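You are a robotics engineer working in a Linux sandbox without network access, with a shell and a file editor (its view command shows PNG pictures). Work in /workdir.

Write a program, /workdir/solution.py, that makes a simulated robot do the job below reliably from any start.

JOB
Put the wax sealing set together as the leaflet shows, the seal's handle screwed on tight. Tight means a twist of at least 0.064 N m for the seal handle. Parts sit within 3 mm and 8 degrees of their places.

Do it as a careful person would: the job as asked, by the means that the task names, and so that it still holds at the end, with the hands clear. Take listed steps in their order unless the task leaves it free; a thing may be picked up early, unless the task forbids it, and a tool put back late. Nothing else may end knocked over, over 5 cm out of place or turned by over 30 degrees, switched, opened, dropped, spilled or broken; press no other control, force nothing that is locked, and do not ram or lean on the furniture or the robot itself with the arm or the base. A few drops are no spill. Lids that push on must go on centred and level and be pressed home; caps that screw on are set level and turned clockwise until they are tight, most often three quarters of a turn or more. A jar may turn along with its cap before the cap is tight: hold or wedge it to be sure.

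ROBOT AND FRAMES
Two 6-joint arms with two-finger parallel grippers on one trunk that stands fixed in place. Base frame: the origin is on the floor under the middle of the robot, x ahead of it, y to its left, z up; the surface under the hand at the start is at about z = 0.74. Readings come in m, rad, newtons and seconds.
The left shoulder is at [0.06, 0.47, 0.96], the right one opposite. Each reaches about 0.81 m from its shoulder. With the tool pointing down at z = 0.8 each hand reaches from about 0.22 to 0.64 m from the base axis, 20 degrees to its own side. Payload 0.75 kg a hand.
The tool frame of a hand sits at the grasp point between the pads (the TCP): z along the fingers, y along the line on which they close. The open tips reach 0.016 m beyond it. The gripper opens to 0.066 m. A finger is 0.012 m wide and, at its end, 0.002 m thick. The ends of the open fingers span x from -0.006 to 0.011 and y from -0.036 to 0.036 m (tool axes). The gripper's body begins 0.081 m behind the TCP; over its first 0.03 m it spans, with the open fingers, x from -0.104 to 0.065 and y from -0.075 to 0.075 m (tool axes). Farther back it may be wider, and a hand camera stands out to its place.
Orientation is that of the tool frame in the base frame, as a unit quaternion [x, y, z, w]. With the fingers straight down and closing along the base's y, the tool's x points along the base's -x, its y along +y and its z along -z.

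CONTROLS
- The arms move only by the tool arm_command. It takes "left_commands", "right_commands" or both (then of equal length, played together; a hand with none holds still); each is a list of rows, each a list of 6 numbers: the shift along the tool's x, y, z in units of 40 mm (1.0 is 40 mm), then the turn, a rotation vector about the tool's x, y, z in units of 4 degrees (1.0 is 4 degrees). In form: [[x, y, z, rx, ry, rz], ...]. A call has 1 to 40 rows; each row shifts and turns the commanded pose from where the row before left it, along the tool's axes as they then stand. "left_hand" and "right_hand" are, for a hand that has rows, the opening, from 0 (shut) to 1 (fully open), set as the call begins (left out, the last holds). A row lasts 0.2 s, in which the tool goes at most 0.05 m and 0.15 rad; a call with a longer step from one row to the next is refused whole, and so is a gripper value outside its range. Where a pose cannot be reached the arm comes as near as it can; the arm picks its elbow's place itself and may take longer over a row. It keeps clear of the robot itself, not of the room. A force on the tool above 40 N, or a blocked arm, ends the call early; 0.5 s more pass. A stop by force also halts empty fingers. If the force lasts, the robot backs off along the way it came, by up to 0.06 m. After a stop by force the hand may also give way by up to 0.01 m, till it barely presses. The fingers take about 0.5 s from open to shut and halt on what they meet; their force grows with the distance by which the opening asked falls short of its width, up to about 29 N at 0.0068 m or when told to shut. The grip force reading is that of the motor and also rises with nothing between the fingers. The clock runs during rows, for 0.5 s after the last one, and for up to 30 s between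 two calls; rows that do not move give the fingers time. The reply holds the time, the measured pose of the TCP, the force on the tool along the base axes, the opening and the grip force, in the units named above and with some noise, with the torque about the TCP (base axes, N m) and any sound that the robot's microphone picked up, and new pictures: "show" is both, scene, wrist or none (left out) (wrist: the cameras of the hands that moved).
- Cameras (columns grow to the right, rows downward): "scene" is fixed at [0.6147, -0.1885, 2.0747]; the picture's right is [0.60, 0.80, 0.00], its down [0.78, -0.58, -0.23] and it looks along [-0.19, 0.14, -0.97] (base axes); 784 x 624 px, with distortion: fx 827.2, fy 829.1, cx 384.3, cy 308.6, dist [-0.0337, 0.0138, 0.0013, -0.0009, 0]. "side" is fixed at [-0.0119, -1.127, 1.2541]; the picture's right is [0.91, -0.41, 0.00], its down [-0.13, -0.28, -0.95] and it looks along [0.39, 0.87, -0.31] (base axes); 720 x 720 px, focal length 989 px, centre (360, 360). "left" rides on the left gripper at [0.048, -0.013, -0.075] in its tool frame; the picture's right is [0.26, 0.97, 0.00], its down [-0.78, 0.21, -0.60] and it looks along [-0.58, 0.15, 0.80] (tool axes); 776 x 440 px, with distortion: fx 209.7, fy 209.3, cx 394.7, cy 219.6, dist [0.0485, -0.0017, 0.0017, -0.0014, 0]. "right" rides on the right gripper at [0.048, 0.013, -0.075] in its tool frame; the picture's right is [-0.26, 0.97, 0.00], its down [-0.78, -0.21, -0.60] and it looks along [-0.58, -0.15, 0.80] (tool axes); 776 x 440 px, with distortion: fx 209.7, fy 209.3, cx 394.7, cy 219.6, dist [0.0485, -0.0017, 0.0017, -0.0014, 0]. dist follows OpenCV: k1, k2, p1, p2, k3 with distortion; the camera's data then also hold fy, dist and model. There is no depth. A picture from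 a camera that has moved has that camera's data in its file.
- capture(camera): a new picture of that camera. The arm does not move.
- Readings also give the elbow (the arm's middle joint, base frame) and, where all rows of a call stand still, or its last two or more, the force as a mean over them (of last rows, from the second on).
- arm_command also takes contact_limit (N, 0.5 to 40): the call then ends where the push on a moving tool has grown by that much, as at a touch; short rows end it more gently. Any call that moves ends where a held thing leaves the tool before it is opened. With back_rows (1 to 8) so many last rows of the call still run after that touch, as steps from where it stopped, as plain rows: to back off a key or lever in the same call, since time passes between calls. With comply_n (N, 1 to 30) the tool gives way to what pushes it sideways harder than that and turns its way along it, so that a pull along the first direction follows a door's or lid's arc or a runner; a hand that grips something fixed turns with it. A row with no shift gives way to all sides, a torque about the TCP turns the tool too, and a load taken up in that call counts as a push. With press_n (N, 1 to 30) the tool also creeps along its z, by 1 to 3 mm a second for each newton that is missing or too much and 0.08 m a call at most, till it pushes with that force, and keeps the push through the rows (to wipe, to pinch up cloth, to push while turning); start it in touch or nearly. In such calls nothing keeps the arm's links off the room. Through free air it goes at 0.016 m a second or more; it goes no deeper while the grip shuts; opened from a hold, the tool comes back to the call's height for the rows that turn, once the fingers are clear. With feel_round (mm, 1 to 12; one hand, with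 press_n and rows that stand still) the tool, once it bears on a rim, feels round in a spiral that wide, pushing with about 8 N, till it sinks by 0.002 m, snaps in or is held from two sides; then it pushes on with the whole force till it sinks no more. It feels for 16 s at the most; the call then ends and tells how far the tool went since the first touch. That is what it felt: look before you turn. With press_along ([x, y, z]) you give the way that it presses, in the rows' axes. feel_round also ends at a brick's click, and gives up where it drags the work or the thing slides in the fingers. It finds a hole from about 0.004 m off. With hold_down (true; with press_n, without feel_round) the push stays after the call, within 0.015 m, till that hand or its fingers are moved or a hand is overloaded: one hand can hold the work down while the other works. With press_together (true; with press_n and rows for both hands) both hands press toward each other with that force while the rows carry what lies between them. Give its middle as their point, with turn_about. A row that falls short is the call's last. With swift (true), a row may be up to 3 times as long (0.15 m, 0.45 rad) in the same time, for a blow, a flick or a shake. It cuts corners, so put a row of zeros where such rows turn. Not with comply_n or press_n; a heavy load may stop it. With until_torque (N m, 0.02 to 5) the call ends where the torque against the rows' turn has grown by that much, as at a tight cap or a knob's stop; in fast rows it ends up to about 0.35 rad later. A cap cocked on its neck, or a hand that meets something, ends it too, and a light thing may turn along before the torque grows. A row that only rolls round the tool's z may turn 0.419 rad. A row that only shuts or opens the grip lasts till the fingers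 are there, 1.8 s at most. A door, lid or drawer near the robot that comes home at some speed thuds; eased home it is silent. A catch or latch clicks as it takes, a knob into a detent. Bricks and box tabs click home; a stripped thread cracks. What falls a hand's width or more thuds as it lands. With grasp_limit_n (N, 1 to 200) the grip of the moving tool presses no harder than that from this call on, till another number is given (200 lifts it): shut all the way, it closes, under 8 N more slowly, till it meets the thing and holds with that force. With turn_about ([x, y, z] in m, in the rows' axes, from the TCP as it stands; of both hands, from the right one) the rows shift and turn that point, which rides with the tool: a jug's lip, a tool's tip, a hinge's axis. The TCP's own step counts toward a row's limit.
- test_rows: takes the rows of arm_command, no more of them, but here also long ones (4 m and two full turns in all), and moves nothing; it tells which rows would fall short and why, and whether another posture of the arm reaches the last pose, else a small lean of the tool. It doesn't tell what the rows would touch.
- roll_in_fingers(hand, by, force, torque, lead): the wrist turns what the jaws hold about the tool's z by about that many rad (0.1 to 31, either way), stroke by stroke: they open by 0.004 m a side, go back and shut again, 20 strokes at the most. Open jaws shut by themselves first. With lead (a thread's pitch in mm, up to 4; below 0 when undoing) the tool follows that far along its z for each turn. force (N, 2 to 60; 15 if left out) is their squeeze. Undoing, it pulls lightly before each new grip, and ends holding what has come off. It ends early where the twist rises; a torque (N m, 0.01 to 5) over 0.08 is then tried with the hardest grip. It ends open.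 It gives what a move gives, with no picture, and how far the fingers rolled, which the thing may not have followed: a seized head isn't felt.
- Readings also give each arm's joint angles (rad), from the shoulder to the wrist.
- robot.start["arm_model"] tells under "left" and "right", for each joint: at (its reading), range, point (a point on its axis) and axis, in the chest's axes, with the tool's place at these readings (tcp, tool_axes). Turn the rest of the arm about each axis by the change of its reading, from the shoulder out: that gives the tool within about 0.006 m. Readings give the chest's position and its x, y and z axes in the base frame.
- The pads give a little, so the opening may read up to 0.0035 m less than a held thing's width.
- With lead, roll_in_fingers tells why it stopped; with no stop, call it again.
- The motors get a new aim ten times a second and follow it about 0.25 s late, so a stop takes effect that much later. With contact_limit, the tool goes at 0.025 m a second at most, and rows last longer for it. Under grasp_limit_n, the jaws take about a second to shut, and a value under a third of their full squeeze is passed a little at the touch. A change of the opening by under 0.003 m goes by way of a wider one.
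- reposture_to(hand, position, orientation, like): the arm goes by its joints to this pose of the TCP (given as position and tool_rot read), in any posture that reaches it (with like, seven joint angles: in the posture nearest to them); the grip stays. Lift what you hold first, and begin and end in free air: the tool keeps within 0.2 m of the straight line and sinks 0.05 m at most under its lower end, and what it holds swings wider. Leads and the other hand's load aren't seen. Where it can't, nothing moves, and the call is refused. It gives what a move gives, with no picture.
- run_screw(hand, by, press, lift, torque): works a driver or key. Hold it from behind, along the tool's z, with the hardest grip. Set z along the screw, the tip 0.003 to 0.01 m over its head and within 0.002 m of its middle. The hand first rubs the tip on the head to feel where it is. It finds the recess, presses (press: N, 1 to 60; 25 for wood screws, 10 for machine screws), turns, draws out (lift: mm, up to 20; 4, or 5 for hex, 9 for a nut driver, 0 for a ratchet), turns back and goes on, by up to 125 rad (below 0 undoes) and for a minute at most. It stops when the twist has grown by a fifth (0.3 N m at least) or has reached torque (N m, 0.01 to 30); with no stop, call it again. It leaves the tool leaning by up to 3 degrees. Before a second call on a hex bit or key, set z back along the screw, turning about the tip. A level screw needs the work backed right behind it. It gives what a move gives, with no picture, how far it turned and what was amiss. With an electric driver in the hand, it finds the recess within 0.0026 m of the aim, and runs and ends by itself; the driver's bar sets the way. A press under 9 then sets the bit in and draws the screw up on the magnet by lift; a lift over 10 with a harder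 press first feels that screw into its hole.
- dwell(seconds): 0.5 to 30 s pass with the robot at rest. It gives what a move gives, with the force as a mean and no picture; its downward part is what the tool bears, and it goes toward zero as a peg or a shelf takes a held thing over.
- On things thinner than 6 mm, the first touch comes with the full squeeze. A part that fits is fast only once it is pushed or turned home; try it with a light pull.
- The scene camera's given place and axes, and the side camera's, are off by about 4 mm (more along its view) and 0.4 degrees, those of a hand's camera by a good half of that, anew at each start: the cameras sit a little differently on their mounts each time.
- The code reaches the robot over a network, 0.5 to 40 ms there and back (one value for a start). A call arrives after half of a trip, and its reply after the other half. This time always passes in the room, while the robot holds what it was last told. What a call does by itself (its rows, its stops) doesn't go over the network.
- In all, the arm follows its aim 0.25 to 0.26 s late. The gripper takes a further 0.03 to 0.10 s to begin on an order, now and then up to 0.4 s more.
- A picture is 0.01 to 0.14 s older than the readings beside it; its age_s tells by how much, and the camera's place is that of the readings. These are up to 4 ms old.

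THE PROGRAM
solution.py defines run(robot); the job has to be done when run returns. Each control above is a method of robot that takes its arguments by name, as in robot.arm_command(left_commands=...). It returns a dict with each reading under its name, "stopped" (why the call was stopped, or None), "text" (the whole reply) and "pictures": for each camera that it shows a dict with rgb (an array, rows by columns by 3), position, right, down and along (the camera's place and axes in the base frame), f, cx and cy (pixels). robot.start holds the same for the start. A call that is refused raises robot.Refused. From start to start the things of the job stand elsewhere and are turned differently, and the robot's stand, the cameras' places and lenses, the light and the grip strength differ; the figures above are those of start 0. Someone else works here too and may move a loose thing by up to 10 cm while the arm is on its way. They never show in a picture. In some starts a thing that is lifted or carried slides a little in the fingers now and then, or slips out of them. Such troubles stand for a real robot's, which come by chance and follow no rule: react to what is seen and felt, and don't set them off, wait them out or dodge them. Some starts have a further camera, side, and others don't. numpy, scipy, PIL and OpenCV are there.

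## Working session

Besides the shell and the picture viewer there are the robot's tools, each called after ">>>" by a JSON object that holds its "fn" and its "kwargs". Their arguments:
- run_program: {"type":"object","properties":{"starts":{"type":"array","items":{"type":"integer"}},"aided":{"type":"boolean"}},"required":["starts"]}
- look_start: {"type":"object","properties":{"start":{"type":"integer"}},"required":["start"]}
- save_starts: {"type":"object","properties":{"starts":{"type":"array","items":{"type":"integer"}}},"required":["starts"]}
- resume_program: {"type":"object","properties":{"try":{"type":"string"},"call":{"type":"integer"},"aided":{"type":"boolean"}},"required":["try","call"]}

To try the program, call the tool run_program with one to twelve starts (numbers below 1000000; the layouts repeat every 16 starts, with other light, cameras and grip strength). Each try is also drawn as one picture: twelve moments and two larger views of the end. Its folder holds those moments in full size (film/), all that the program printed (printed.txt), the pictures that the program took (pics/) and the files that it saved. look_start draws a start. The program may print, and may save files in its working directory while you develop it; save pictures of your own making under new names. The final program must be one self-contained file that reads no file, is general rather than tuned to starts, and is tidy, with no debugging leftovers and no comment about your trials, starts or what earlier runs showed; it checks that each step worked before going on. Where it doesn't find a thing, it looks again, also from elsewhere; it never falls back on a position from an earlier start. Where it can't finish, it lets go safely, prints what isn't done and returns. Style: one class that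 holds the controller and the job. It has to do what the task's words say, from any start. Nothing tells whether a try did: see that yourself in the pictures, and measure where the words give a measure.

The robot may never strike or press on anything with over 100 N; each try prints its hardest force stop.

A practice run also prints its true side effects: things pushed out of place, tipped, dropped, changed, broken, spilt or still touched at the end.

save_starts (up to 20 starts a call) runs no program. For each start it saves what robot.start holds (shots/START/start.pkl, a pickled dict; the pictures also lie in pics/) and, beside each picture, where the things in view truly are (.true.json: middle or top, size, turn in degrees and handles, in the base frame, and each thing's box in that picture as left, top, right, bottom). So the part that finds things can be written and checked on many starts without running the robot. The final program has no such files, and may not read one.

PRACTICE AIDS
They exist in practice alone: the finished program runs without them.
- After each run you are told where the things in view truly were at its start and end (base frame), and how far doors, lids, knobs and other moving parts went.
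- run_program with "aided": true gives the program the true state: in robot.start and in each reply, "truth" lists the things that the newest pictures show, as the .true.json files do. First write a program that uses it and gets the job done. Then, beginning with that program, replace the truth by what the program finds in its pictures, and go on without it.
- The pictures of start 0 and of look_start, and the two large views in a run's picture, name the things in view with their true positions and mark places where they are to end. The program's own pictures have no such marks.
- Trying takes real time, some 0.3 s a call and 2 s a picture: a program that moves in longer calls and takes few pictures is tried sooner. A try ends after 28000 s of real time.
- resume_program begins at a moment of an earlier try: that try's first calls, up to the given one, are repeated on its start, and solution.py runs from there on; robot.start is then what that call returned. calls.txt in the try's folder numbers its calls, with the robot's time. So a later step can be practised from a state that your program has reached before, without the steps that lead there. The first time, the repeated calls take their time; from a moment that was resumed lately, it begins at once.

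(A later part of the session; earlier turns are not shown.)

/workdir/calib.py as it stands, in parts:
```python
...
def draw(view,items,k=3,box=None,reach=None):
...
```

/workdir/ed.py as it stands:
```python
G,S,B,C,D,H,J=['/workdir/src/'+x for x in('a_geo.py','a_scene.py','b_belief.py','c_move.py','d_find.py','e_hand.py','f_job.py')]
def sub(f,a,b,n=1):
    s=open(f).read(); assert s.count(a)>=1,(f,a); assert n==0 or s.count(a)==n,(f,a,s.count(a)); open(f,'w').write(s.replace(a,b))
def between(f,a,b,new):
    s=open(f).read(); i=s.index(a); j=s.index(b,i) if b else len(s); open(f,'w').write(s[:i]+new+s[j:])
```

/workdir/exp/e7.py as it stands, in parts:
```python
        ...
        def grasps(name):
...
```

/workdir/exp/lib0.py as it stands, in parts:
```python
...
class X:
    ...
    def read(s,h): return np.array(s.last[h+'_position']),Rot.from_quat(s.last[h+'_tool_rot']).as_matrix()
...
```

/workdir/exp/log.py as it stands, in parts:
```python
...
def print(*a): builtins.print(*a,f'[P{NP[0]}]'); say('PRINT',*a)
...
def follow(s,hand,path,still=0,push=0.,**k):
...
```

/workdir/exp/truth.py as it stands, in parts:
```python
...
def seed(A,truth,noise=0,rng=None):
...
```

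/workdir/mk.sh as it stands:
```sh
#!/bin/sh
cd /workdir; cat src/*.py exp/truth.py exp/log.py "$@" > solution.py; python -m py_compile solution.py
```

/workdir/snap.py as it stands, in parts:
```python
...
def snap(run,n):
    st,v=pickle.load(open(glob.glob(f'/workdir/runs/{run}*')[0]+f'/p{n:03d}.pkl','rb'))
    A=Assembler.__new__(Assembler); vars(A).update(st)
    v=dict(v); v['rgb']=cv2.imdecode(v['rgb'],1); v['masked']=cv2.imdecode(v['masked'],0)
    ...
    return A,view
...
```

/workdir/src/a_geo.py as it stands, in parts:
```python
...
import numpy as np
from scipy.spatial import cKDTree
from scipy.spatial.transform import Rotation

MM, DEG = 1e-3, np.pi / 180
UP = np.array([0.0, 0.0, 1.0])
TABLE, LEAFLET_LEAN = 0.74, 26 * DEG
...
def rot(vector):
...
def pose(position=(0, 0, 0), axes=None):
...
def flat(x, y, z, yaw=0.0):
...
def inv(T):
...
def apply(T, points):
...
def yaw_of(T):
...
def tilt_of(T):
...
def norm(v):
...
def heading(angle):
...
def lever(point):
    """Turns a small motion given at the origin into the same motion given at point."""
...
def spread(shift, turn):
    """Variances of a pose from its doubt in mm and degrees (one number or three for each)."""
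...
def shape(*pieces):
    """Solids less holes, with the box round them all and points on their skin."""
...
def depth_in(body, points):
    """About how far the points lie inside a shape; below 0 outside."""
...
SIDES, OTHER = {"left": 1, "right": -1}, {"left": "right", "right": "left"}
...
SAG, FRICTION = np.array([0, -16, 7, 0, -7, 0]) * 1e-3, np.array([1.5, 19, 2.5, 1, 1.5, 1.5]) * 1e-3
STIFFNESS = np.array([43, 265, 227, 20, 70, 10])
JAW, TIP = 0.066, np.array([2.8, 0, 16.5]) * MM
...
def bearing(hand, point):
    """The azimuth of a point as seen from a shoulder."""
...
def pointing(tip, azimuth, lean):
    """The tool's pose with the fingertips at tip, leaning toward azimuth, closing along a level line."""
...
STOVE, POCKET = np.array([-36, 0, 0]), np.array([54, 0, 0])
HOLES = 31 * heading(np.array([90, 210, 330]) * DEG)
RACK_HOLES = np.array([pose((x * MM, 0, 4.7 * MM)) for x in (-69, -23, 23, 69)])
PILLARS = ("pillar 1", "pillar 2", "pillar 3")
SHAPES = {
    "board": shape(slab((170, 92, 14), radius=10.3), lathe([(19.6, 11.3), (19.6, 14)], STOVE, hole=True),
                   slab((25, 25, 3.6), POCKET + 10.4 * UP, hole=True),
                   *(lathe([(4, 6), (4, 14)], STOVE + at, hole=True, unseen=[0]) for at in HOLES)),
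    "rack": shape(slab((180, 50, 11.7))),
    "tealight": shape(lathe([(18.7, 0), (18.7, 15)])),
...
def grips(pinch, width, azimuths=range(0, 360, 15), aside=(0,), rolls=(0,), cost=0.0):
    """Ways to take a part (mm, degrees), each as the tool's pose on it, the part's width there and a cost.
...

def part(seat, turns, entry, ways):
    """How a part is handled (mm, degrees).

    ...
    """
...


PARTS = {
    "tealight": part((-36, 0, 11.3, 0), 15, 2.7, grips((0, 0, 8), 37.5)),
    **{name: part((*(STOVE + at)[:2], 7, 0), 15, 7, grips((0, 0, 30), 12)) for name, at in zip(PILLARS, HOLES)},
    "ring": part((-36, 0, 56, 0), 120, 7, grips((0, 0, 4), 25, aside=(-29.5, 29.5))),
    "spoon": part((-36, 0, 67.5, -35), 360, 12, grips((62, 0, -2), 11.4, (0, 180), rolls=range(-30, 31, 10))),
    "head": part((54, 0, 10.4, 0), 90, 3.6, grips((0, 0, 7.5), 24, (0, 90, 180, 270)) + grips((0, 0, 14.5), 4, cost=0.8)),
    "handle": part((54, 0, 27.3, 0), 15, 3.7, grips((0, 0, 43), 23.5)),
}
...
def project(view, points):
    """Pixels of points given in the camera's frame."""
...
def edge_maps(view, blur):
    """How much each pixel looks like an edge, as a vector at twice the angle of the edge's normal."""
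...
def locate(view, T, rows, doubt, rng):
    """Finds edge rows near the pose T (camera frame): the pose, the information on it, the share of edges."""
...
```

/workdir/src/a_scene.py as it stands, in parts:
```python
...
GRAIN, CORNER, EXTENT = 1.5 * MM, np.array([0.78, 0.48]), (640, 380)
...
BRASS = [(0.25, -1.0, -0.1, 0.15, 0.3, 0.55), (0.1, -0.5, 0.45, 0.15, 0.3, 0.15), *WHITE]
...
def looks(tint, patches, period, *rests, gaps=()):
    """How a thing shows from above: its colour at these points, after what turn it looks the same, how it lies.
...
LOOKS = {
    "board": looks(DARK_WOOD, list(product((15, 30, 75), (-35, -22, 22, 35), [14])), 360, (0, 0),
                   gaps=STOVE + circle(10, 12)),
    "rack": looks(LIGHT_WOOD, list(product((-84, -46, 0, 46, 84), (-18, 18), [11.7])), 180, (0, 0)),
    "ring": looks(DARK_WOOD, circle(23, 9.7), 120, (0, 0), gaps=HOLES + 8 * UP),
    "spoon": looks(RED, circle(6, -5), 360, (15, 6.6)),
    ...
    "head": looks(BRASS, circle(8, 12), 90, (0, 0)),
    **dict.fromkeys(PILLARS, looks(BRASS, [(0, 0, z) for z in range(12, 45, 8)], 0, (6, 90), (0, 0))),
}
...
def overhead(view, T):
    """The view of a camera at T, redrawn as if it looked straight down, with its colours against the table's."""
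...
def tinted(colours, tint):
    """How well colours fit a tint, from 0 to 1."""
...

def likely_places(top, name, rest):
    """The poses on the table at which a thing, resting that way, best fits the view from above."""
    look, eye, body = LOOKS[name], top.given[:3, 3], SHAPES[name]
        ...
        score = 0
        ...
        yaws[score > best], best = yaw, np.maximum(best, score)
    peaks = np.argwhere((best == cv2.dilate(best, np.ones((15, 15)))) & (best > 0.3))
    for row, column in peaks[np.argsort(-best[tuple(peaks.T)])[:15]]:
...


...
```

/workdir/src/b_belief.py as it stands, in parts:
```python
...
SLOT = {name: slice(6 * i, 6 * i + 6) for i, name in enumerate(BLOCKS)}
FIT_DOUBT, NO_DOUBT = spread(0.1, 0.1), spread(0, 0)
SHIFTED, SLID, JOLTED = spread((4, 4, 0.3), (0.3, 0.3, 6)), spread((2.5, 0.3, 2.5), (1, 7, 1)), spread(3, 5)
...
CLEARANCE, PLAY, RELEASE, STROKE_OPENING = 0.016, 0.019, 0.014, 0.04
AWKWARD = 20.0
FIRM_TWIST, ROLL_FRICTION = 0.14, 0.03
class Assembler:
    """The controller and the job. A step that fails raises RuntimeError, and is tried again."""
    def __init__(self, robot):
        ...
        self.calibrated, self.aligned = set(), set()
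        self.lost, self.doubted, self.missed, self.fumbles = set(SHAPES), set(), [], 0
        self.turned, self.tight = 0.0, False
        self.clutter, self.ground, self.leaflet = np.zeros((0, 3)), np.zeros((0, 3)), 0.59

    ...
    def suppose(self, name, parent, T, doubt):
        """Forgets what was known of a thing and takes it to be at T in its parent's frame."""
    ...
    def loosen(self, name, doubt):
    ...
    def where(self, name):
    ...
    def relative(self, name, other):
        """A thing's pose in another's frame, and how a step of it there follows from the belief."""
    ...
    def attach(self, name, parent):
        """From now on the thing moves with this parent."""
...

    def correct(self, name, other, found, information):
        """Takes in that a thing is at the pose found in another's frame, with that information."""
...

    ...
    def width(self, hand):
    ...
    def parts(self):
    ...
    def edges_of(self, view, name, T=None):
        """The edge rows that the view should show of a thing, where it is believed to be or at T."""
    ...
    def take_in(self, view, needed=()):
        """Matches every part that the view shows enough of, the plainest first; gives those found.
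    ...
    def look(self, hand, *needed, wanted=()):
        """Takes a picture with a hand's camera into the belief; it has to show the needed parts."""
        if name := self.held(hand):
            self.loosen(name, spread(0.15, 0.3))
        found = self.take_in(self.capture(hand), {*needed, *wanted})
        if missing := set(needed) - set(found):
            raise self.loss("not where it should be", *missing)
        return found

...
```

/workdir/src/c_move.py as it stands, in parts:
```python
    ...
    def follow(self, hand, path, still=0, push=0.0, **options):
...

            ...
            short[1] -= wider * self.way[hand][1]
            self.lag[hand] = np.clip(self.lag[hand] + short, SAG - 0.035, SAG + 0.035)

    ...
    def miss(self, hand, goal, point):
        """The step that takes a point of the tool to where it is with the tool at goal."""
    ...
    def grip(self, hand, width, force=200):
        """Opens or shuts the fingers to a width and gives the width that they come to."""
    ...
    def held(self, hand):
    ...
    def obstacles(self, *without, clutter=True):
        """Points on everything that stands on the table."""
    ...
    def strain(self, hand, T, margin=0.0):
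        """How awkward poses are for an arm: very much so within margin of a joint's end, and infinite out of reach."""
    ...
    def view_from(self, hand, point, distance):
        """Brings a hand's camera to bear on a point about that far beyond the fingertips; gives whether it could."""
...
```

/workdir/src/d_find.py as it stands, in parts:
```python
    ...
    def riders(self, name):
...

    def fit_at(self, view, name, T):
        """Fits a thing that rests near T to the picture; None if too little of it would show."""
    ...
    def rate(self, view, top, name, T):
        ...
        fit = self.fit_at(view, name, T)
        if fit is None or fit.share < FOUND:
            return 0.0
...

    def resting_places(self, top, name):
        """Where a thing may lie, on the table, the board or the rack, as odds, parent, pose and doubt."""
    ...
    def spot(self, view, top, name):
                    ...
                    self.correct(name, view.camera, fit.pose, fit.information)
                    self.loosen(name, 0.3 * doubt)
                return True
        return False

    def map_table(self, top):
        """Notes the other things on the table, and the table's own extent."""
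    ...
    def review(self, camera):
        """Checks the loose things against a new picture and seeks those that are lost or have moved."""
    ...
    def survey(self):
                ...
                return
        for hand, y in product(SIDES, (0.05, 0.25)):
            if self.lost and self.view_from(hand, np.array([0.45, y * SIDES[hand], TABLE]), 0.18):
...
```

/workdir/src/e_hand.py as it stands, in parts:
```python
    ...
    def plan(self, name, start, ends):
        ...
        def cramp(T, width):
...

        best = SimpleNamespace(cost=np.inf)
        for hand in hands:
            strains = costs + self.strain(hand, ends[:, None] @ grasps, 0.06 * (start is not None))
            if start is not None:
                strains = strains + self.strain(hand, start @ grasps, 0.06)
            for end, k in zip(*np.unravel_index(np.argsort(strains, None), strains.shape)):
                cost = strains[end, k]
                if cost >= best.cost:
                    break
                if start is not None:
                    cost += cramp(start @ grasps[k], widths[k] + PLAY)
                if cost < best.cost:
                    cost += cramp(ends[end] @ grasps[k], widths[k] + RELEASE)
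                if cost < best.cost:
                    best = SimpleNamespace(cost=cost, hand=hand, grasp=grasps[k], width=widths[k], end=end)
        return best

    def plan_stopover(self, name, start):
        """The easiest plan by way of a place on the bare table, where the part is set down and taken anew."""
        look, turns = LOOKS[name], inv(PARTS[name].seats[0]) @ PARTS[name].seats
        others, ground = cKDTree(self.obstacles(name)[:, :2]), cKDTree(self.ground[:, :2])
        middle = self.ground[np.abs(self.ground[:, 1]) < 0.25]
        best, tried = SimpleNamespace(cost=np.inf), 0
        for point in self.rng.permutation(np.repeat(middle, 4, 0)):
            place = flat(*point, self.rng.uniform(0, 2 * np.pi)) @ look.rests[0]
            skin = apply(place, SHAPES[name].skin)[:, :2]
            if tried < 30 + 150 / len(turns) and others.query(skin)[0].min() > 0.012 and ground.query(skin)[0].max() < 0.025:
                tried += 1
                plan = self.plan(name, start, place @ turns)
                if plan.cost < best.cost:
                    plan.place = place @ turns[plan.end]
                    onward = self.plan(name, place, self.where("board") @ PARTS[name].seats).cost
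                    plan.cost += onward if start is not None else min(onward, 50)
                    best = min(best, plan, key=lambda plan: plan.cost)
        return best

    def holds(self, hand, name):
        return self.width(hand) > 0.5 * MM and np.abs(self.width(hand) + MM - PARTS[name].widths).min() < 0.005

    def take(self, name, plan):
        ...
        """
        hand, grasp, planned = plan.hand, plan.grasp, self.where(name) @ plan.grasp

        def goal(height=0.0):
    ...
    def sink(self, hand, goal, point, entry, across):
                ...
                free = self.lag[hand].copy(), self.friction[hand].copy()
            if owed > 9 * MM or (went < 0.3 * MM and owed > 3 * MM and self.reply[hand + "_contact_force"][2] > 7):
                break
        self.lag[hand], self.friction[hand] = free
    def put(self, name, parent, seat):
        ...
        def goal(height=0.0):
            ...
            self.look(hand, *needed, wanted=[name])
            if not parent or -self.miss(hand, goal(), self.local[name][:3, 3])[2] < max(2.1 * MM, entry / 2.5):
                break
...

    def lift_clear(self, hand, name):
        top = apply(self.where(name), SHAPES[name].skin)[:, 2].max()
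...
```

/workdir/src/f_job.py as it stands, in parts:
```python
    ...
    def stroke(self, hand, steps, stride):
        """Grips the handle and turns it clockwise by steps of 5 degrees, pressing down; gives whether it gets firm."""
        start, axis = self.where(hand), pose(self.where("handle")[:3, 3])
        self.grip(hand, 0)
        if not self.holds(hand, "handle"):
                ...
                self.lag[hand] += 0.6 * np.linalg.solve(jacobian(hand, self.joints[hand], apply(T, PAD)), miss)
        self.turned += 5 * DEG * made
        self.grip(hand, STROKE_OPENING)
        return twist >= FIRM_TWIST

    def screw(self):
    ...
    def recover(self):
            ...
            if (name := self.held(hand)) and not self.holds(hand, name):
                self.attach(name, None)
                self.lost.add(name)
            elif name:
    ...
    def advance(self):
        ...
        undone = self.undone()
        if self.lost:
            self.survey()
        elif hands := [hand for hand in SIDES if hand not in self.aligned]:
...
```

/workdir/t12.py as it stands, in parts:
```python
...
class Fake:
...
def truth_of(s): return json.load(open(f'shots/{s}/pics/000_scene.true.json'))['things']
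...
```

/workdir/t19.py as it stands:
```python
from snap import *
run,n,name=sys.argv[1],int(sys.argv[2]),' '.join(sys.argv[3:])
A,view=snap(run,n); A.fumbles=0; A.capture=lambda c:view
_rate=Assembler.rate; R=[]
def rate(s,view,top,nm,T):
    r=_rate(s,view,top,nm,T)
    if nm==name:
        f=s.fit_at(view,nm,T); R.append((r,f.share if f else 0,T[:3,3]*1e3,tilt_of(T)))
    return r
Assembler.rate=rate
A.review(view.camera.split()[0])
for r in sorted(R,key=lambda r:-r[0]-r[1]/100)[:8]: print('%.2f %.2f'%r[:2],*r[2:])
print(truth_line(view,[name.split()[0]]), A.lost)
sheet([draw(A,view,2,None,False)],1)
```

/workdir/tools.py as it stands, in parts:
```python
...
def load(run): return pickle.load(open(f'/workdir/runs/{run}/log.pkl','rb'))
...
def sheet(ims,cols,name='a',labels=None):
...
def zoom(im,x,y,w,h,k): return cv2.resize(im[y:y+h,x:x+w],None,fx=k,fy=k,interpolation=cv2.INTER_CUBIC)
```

```bash
cd /workdir; export OMP_NUM_THREADS=1 OPENBLAS_NUM_THREADS=1
python - <<'E'
from ed import *
sub(G,"from scipy.spatial import cKDTree\n","from scipy.optimize import linprog\nfrom scipy.spatial import cKDTree\n")
sub(G,"STIFFNESS = np.array([43, 265, 227, 20, 70, 10])","STIFFNESS, MOST_LAG = np.array([43, 265, 227, 20, 70, 10]), np.array([35, 60, 90, 35, 70, 35]) * 1e-3")
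sub(C,"SAG - 0.035, SAG + 0.035","SAG - MOST_LAG, SAG + MOST_LAG")
sub(G,'''def part(seat''','''def side_grips(heights, width):
    """Ways to take a rod that lies with its x axis down: at these heights, at any slant, the hand either way round."""
    return [(flat(0, 0, height * MM, roll * DEG) @ pointing((2.5 * MM, 0, 0), 0, slant * DEG) @ pose(TIP)
             @ flat(0, 0, 0, turn) @ pose(-TIP), width * MM, 1.0)
            for height, roll, slant, turn in product(heights, (-15, 0, 15), range(20, 161, 5), (0, np.pi))]


def labellings(name, T):
    """The turns that leave a part at T as it is and suit its grips: a fallen rod gets its x axis down."""
    if name not in (*PILLARS, "handle") or tilt_of(T) < 45 * DEG:
        return [pose()]
    roll = flat(0, 0, 0, np.arctan2(-T[2, 1], -T[2, 0]))
    return [roll, roll @ pose(56 * MM * UP, rot((np.pi, 0, 0)))][:1 + (name in PILLARS)]


def part(seat''')
sub(G,'''    **{name: part((*(STOVE + at)[:2], 7, 0), 15, 7, grips((0, 0, 30), 12)) for name, at in zip(PILLARS, HOLES)},''','''    **{name: part((*(STOVE + at)[:2], 7, 0), 15, 7, grips((0, 0, 30), 12) + side_grips((28, 39), 12))
       for name, at in zip(PILLARS, HOLES)},''')
sub(G,"grips((0, 0, 43), 23.5)),","grips((0, 0, 43), 23.5) + side_grips([47], 23.5)),")
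sub(B,'''    def correct(self''','''    def relabel(self, name, turn):
        """Gives a part other axes, by a turn that leaves its shape as it is."""
        T, change = self.local[name], np.eye(len(self.cov))
        change[SLOT[name], SLOT[name]] = lever(T[:3, :3] @ turn[:3, 3])
        self.local[name], self.cov = T @ turn, change @ self.cov @ change.T

    def correct(self''')
sub(B,'''        self.lost, self.doubted, self.missed, self.fumbles = set(SHAPES), set(), [], 0
        self.turned, self.tight = 0.0, False''','''        self.lost, self.doubted, self.missed, self.left_at = set(SHAPES), set(), [], {}
        self.fumbles, self.turned, self.tight = 0, 0.0, False''')
sub(B,'''        if name := self.held(hand):
            self.loosen(name, spread(0.15, 0.3))
''','''        if name := self.held(hand):
            if not self.holds(hand, name):
                raise RuntimeError(f"the {name} has slipped from the fingers")
            self.loosen(name, spread(0.15, 0.3))
''')
# planning
between(H,"        best = SimpleNamespace(cost=np.inf)\n        for hand in hands:","    def holds",'''        best = SimpleNamespace(cost=np.inf)
        for hand, turn in product(hands, [pose()] if start is None else labellings(name, start)):
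            strains = costs + self.strain(hand, ends[:, None] @ grasps, 0.06 * (start is not None))
            if start is not None:
                strains = strains + self.strain(hand, start @ turn @ grasps, 0.06)
            for end, k in zip(*np.unravel_index(np.argsort(strains, None), strains.shape)):
                cost = strains[end, k]
                if cost >= best.cost:
                    break
                if start is not None:
                    cost += cramp(start @ turn @ grasps[k], widths[k] + PLAY)
                if cost < best.cost:
                    cost += cramp(ends[end] @ grasps[k], widths[k] + RELEASE)
                if cost < best.cost:
                    best = SimpleNamespace(cost=cost, hand=hand, grasp=grasps[k], width=widths[k], end=end, turn=turn)
        return best

    def plan_stopover(self, name, start):
        """The easiest plan by way of a place on the bare table, where the part is set down and taken anew."""
        rests, turns = LOOKS[name].rests, inv(PARTS[name].seats[0]) @ PARTS[name].seats
        others, ground = cKDTree(self.obstacles(name)[:, :2]), cKDTree(self.ground[:, :2])
        middle = self.ground[np.abs(self.ground[:, 1]) < 0.25]
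        best, tried = SimpleNamespace(cost=np.inf), 0
        for point in self.rng.permutation(np.repeat(middle, 4, 0)):
            place = flat(*point, self.rng.uniform(0, 2 * np.pi)) @ rests[tried % len(rests)]
            skin = apply(place, SHAPES[name].skin)[:, :2]
            if tried < 30 + 150 / len(turns) and others.query(skin)[0].min() > 0.012 and ground.query(skin)[0].max() < 0.025:
                tried += 1
                plan = self.plan(name, start, place @ turns)
                if plan.cost < best.cost:
                    plan.place = place @ turns[plan.end]
                    onward = self.plan(name, place, self.where("board") @ PARTS[name].seats).cost
                    plan.cost += min(onward, 50) if start is None or tilt_of(start) > 10 * DEG else onward
                    plan.cost += WOBBLY * (name in PILLARS and tilt_of(place) < DEG)
                    best = min(best, plan, key=lambda plan: plan.cost)
        return best

''')
sub(B,"AWKWARD = 20.0","AWKWARD, WOBBLY = 20.0, 2.0")
sub(H,'''        hand, grasp, planned = plan.hand''','''        self.relabel(name, plan.turn)
        hand, grasp, planned = plan.hand''')
sub(H,'''            if owed > 9 * MM or (went < 0.3 * MM and owed > 3 * MM and self.reply[hand + "_contact_force"][2] > 7):
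                break''','''            borne = height < 0.8 * MM or self.reply[hand + "_contact_force"][2] > 7
            if owed > 9 * MM or (went < 0.3 * MM and owed > 3 * MM and borne):
                break''')
between(H,"            if not parent or -self.miss","    def lift_clear",'''            down = -self.miss(hand, goal(), self.local[name][:3, 3])[2] < max(2.1 * MM, entry / 2.5)
            if down or not parent:
                break
            self.loosen(name, spread(0.3, 0.7))
        self.follow(hand, [self.joints[hand]])
        self.release(name, parent)
        if down and parent:
            self.local[name] = flat(*seat[:3, 3], yaw_of(self.local[name]))
        self.grip(hand, self.width(hand) + RELEASE)
        self.lift_clear(hand, name)
        self.look(hand, name)

    def release(self, name, parent):
        """Takes a part to have left the hand."""
        self.attach(name, parent)
        self.loosen(name, spread(1, 2))
        self.left_at[name] = self.where(name)[:3, 3]

''')
sub(H,'''        start, axis = self.where(hand), pose(self.where("handle")[:3, 3])
''','''        start, axis, lag = self.where(hand), pose(self.where("handle")[:3, 3]), self.lag[hand].copy()
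''')
sub(H,'''        self.turned += 5 * DEG * made
''','''        self.turned += 5 * DEG * made
        self.lag[hand] = lag
        self.follow(hand, [self.joints[hand]])
''')
sub(J,'''                self.attach(name, None)
                self.lost.add(name)''','''                self.release(name, None)
                self.lost.add(name)''')
# finding
between(D,"    def resting_places","        merit = ",'''    def come_to_rest(self, name, T, eye):
        """How a part that shows from eye as if it lay on the table at T lies on the things there; None if there are none."""
        others = [(SHAPES[other], inv(self.where(other))) for other in set(self.parts()) - self.lost - {name}
                  if norm(self.where(other)[:3, 3] - T[:3, 3]) < 0.2]
        centre, heights = LOOKS[name].patches.mean(0), np.arange(0, 76, 2) * MM
        ray = eye - apply(T, centre)
        for step in range(4):
            skin, middle = apply(T, SHAPES[name].skin), apply(T, centre)
            columns = skin[:, None] * [1, 1, 0] + (TABLE + heights[:, None]) * UP
            solid = np.zeros(columns.shape[:2], bool)
            for body, back in others:
                solid |= depth_in(body, apply(back, columns)) > 1.5 * MM
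            if not step and not solid.any():
                return None
            floor, arms = TABLE + (solid * (heights + 2 * MM)).max(1), (skin - middle)[:, [1, 0]] * [1, -1]
            lift, *tilts = linprog([1] + [MM] * 4, -np.c_[np.ones(len(skin)), arms, -arms], skin[:, 2] - floor,
                                   bounds=[(None, None)] + [(0, 0.25)] * 4).x
            turn = rot((tilts[0] - tilts[2], tilts[1] - tilts[3], 0))
            T = pose(middle + lift * ray / ray[2], turn) @ pose(-middle) @ T
        return T

    def resting_places(self, top, name):
        """Where a thing may lie, on the table or on other things, as odds, parent, pose and doubt."""
        for rest in LOOKS[name].rests:
            for T in likely_places(top, name, rest):
                if name == "board" and self.riders(name) and T[:3, 0] @ self.where(name)[:3, 0] < 0:
                    T = T @ flat(0, 0, 0, np.pi)
                if name == "board" or apply(T, LOOKS[name].patches.mean(0))[0] < self.leaflet:
                    odds = 1.6 if name in self.left_at and norm((T[:3, 3] - self.left_at[name])[:2]) < 0.12 else 1.0
                    yield odds, None, T, spread((2, 2, 0.1), (0.05, 0.05, 3)) + (tilt_of(rest) > DEG) * spread(0.5, 1)
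                    if name in PARTS and (T := self.come_to_rest(name, T, top.given[:3, 3])) is not None:
                        yield 0.55 * odds, None, T, spread(2, 4)

    def spot(self, view, top, name):
        """Seeks a thing anywhere on the table and takes it into the belief; gives whether it is found."""
        holes = [(1.7, "rack", hole, spread(0.4, 0.7)) for hole in RACK_HOLES if name in PILLARS and "rack" not in self.lost]
        if name in self.left_at and norm(apply(inv(self.where("board")), self.left_at[name]) - PARTS[name].seats[0, :3, 3]) < 0.04:
            seat = flat(*PARTS[name].seats[0, :3, 3], yaw_of(self.relative(name, "board")[0]))
            holes += [(1.3, "board", seat @ flat(0, 0, 0, turn * DEG), spread(1, 2)) for turn in range(0, 360, 4 if name == "spoon" else 360)]
''')
sub(D,'''                    self.loosen(name, 0.3 * doubt)
''','''                    self.loosen(name, 0.3 * doubt)
                if parent == "board":
                    self.doubted.add(name)
''')
between(D,"        for hand, y in product(SIDES, (0.05, 0.25)):","        if self.lost:\n            raise",'''        places = [self.left_at[name][:2] for name in self.lost if name in self.left_at]
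        for x, y in places + list(product((self.leaflet - 0.08, self.leaflet - 0.2), (0.24, 0.08, -0.08, -0.24))):
            hand, point = "left" if y > 0 else "right", np.array([x, y, TABLE])
            if self.lost and self.view_from(hand, point - 0.06 * heading(bearing(hand, point)), 0.16):
                self.review(hand)
''')
s=open('exp/log.py').read().replace(" let_go "," "); open('exp/log.py','w').write(s)
s=open('snap.py').read().replace("vars(A).update(st)","vars(A).update({'left_at':{},'fumbles':0,**st})"); open('snap.py','w').write(s)
E
./mk.sh; sed -i 's/^A,view=snap(run,n); A.fumbles=0;/A,view=snap(run,n); A.left_at={name:A.where(name)[:3,3]} if name in A.local else {};/' t19.py; time python t19.py 021_start19 37 pillar 3; python t19.py 021_start0 29 pillar 1
```

```text
0.25 0.55 [484.41 425.73 746.  ] 1.5707963267948966
0.10 0.59 [ 315.64 -302.05  746.  ] 1.5707963267948966
0.03 0.57 [ 348.88 -137.16  740.  ] 0.0
0.02 0.68 [ 293.27 -179.81  746.  ] 1.5707963267948966
0.02 0.64 [ 293.27 -196.21  746.  ] 1.5707963267948966
0.01 0.82 [485.57 468.64 746.  ] 1.5707963267948966
0.00 0.85 [463.97  53.53 754.  ] 0.0
0.00 0.58 [504.73 339.12 740.  ] 0.0
pillar [360. 137. 758.] y-31 t90; pillar [467.  50. 775.] y-91 t0; pillar [513.  23. 775.] y-91 t0 {'pillar 3'}
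0.63 0.86 [552.98  48.53 746.  ] 1.5707963267948966
0.53 0.76 [550.4  421.75 746.  ] 1.5707963267948966
0.18 0.59 [405.29  36.62 751.7 ] 0.0
0.15 0.62 [395.1   81.74 751.7 ] 0.0
0.11 0.59 [ 396.09 -435.71  740.  ] 0.0
0.09 0.62 [ 476.87 -434.24  740.  ] 0.0
0.06 0.62 [408.8   -1.97 744.81] 0.0013151354782269659
0.04 0.77 [ 382.88 -460.68  740.  ] 0.0
pillar [570.  54. 754.] y-88 t112; pillar [386.  91. 773.] y-79 t0; pillar [395.  46. 773.] y-79 t0 set()Traceback (most recent call last):
  File "<stdin>", line 106, in <module>
  File "/workdir/ed.py", line 3, in sub
    s=open(f).read(); assert s.count(a)>=1,(f,a); assert n==0 or s.count(a)==n,(f,a,s.count(a)); open(f,'w').write(s.replace(a,b))
                             ^^^^^^^^^^^^^
AssertionError: ('/workdir/src/e_hand.py', '        start, axis = self.where(hand), pose(self.where("handle")[:3, 3])\n')

real	0m6.280s
user	0m4.091s
sys	0m1.743s
```

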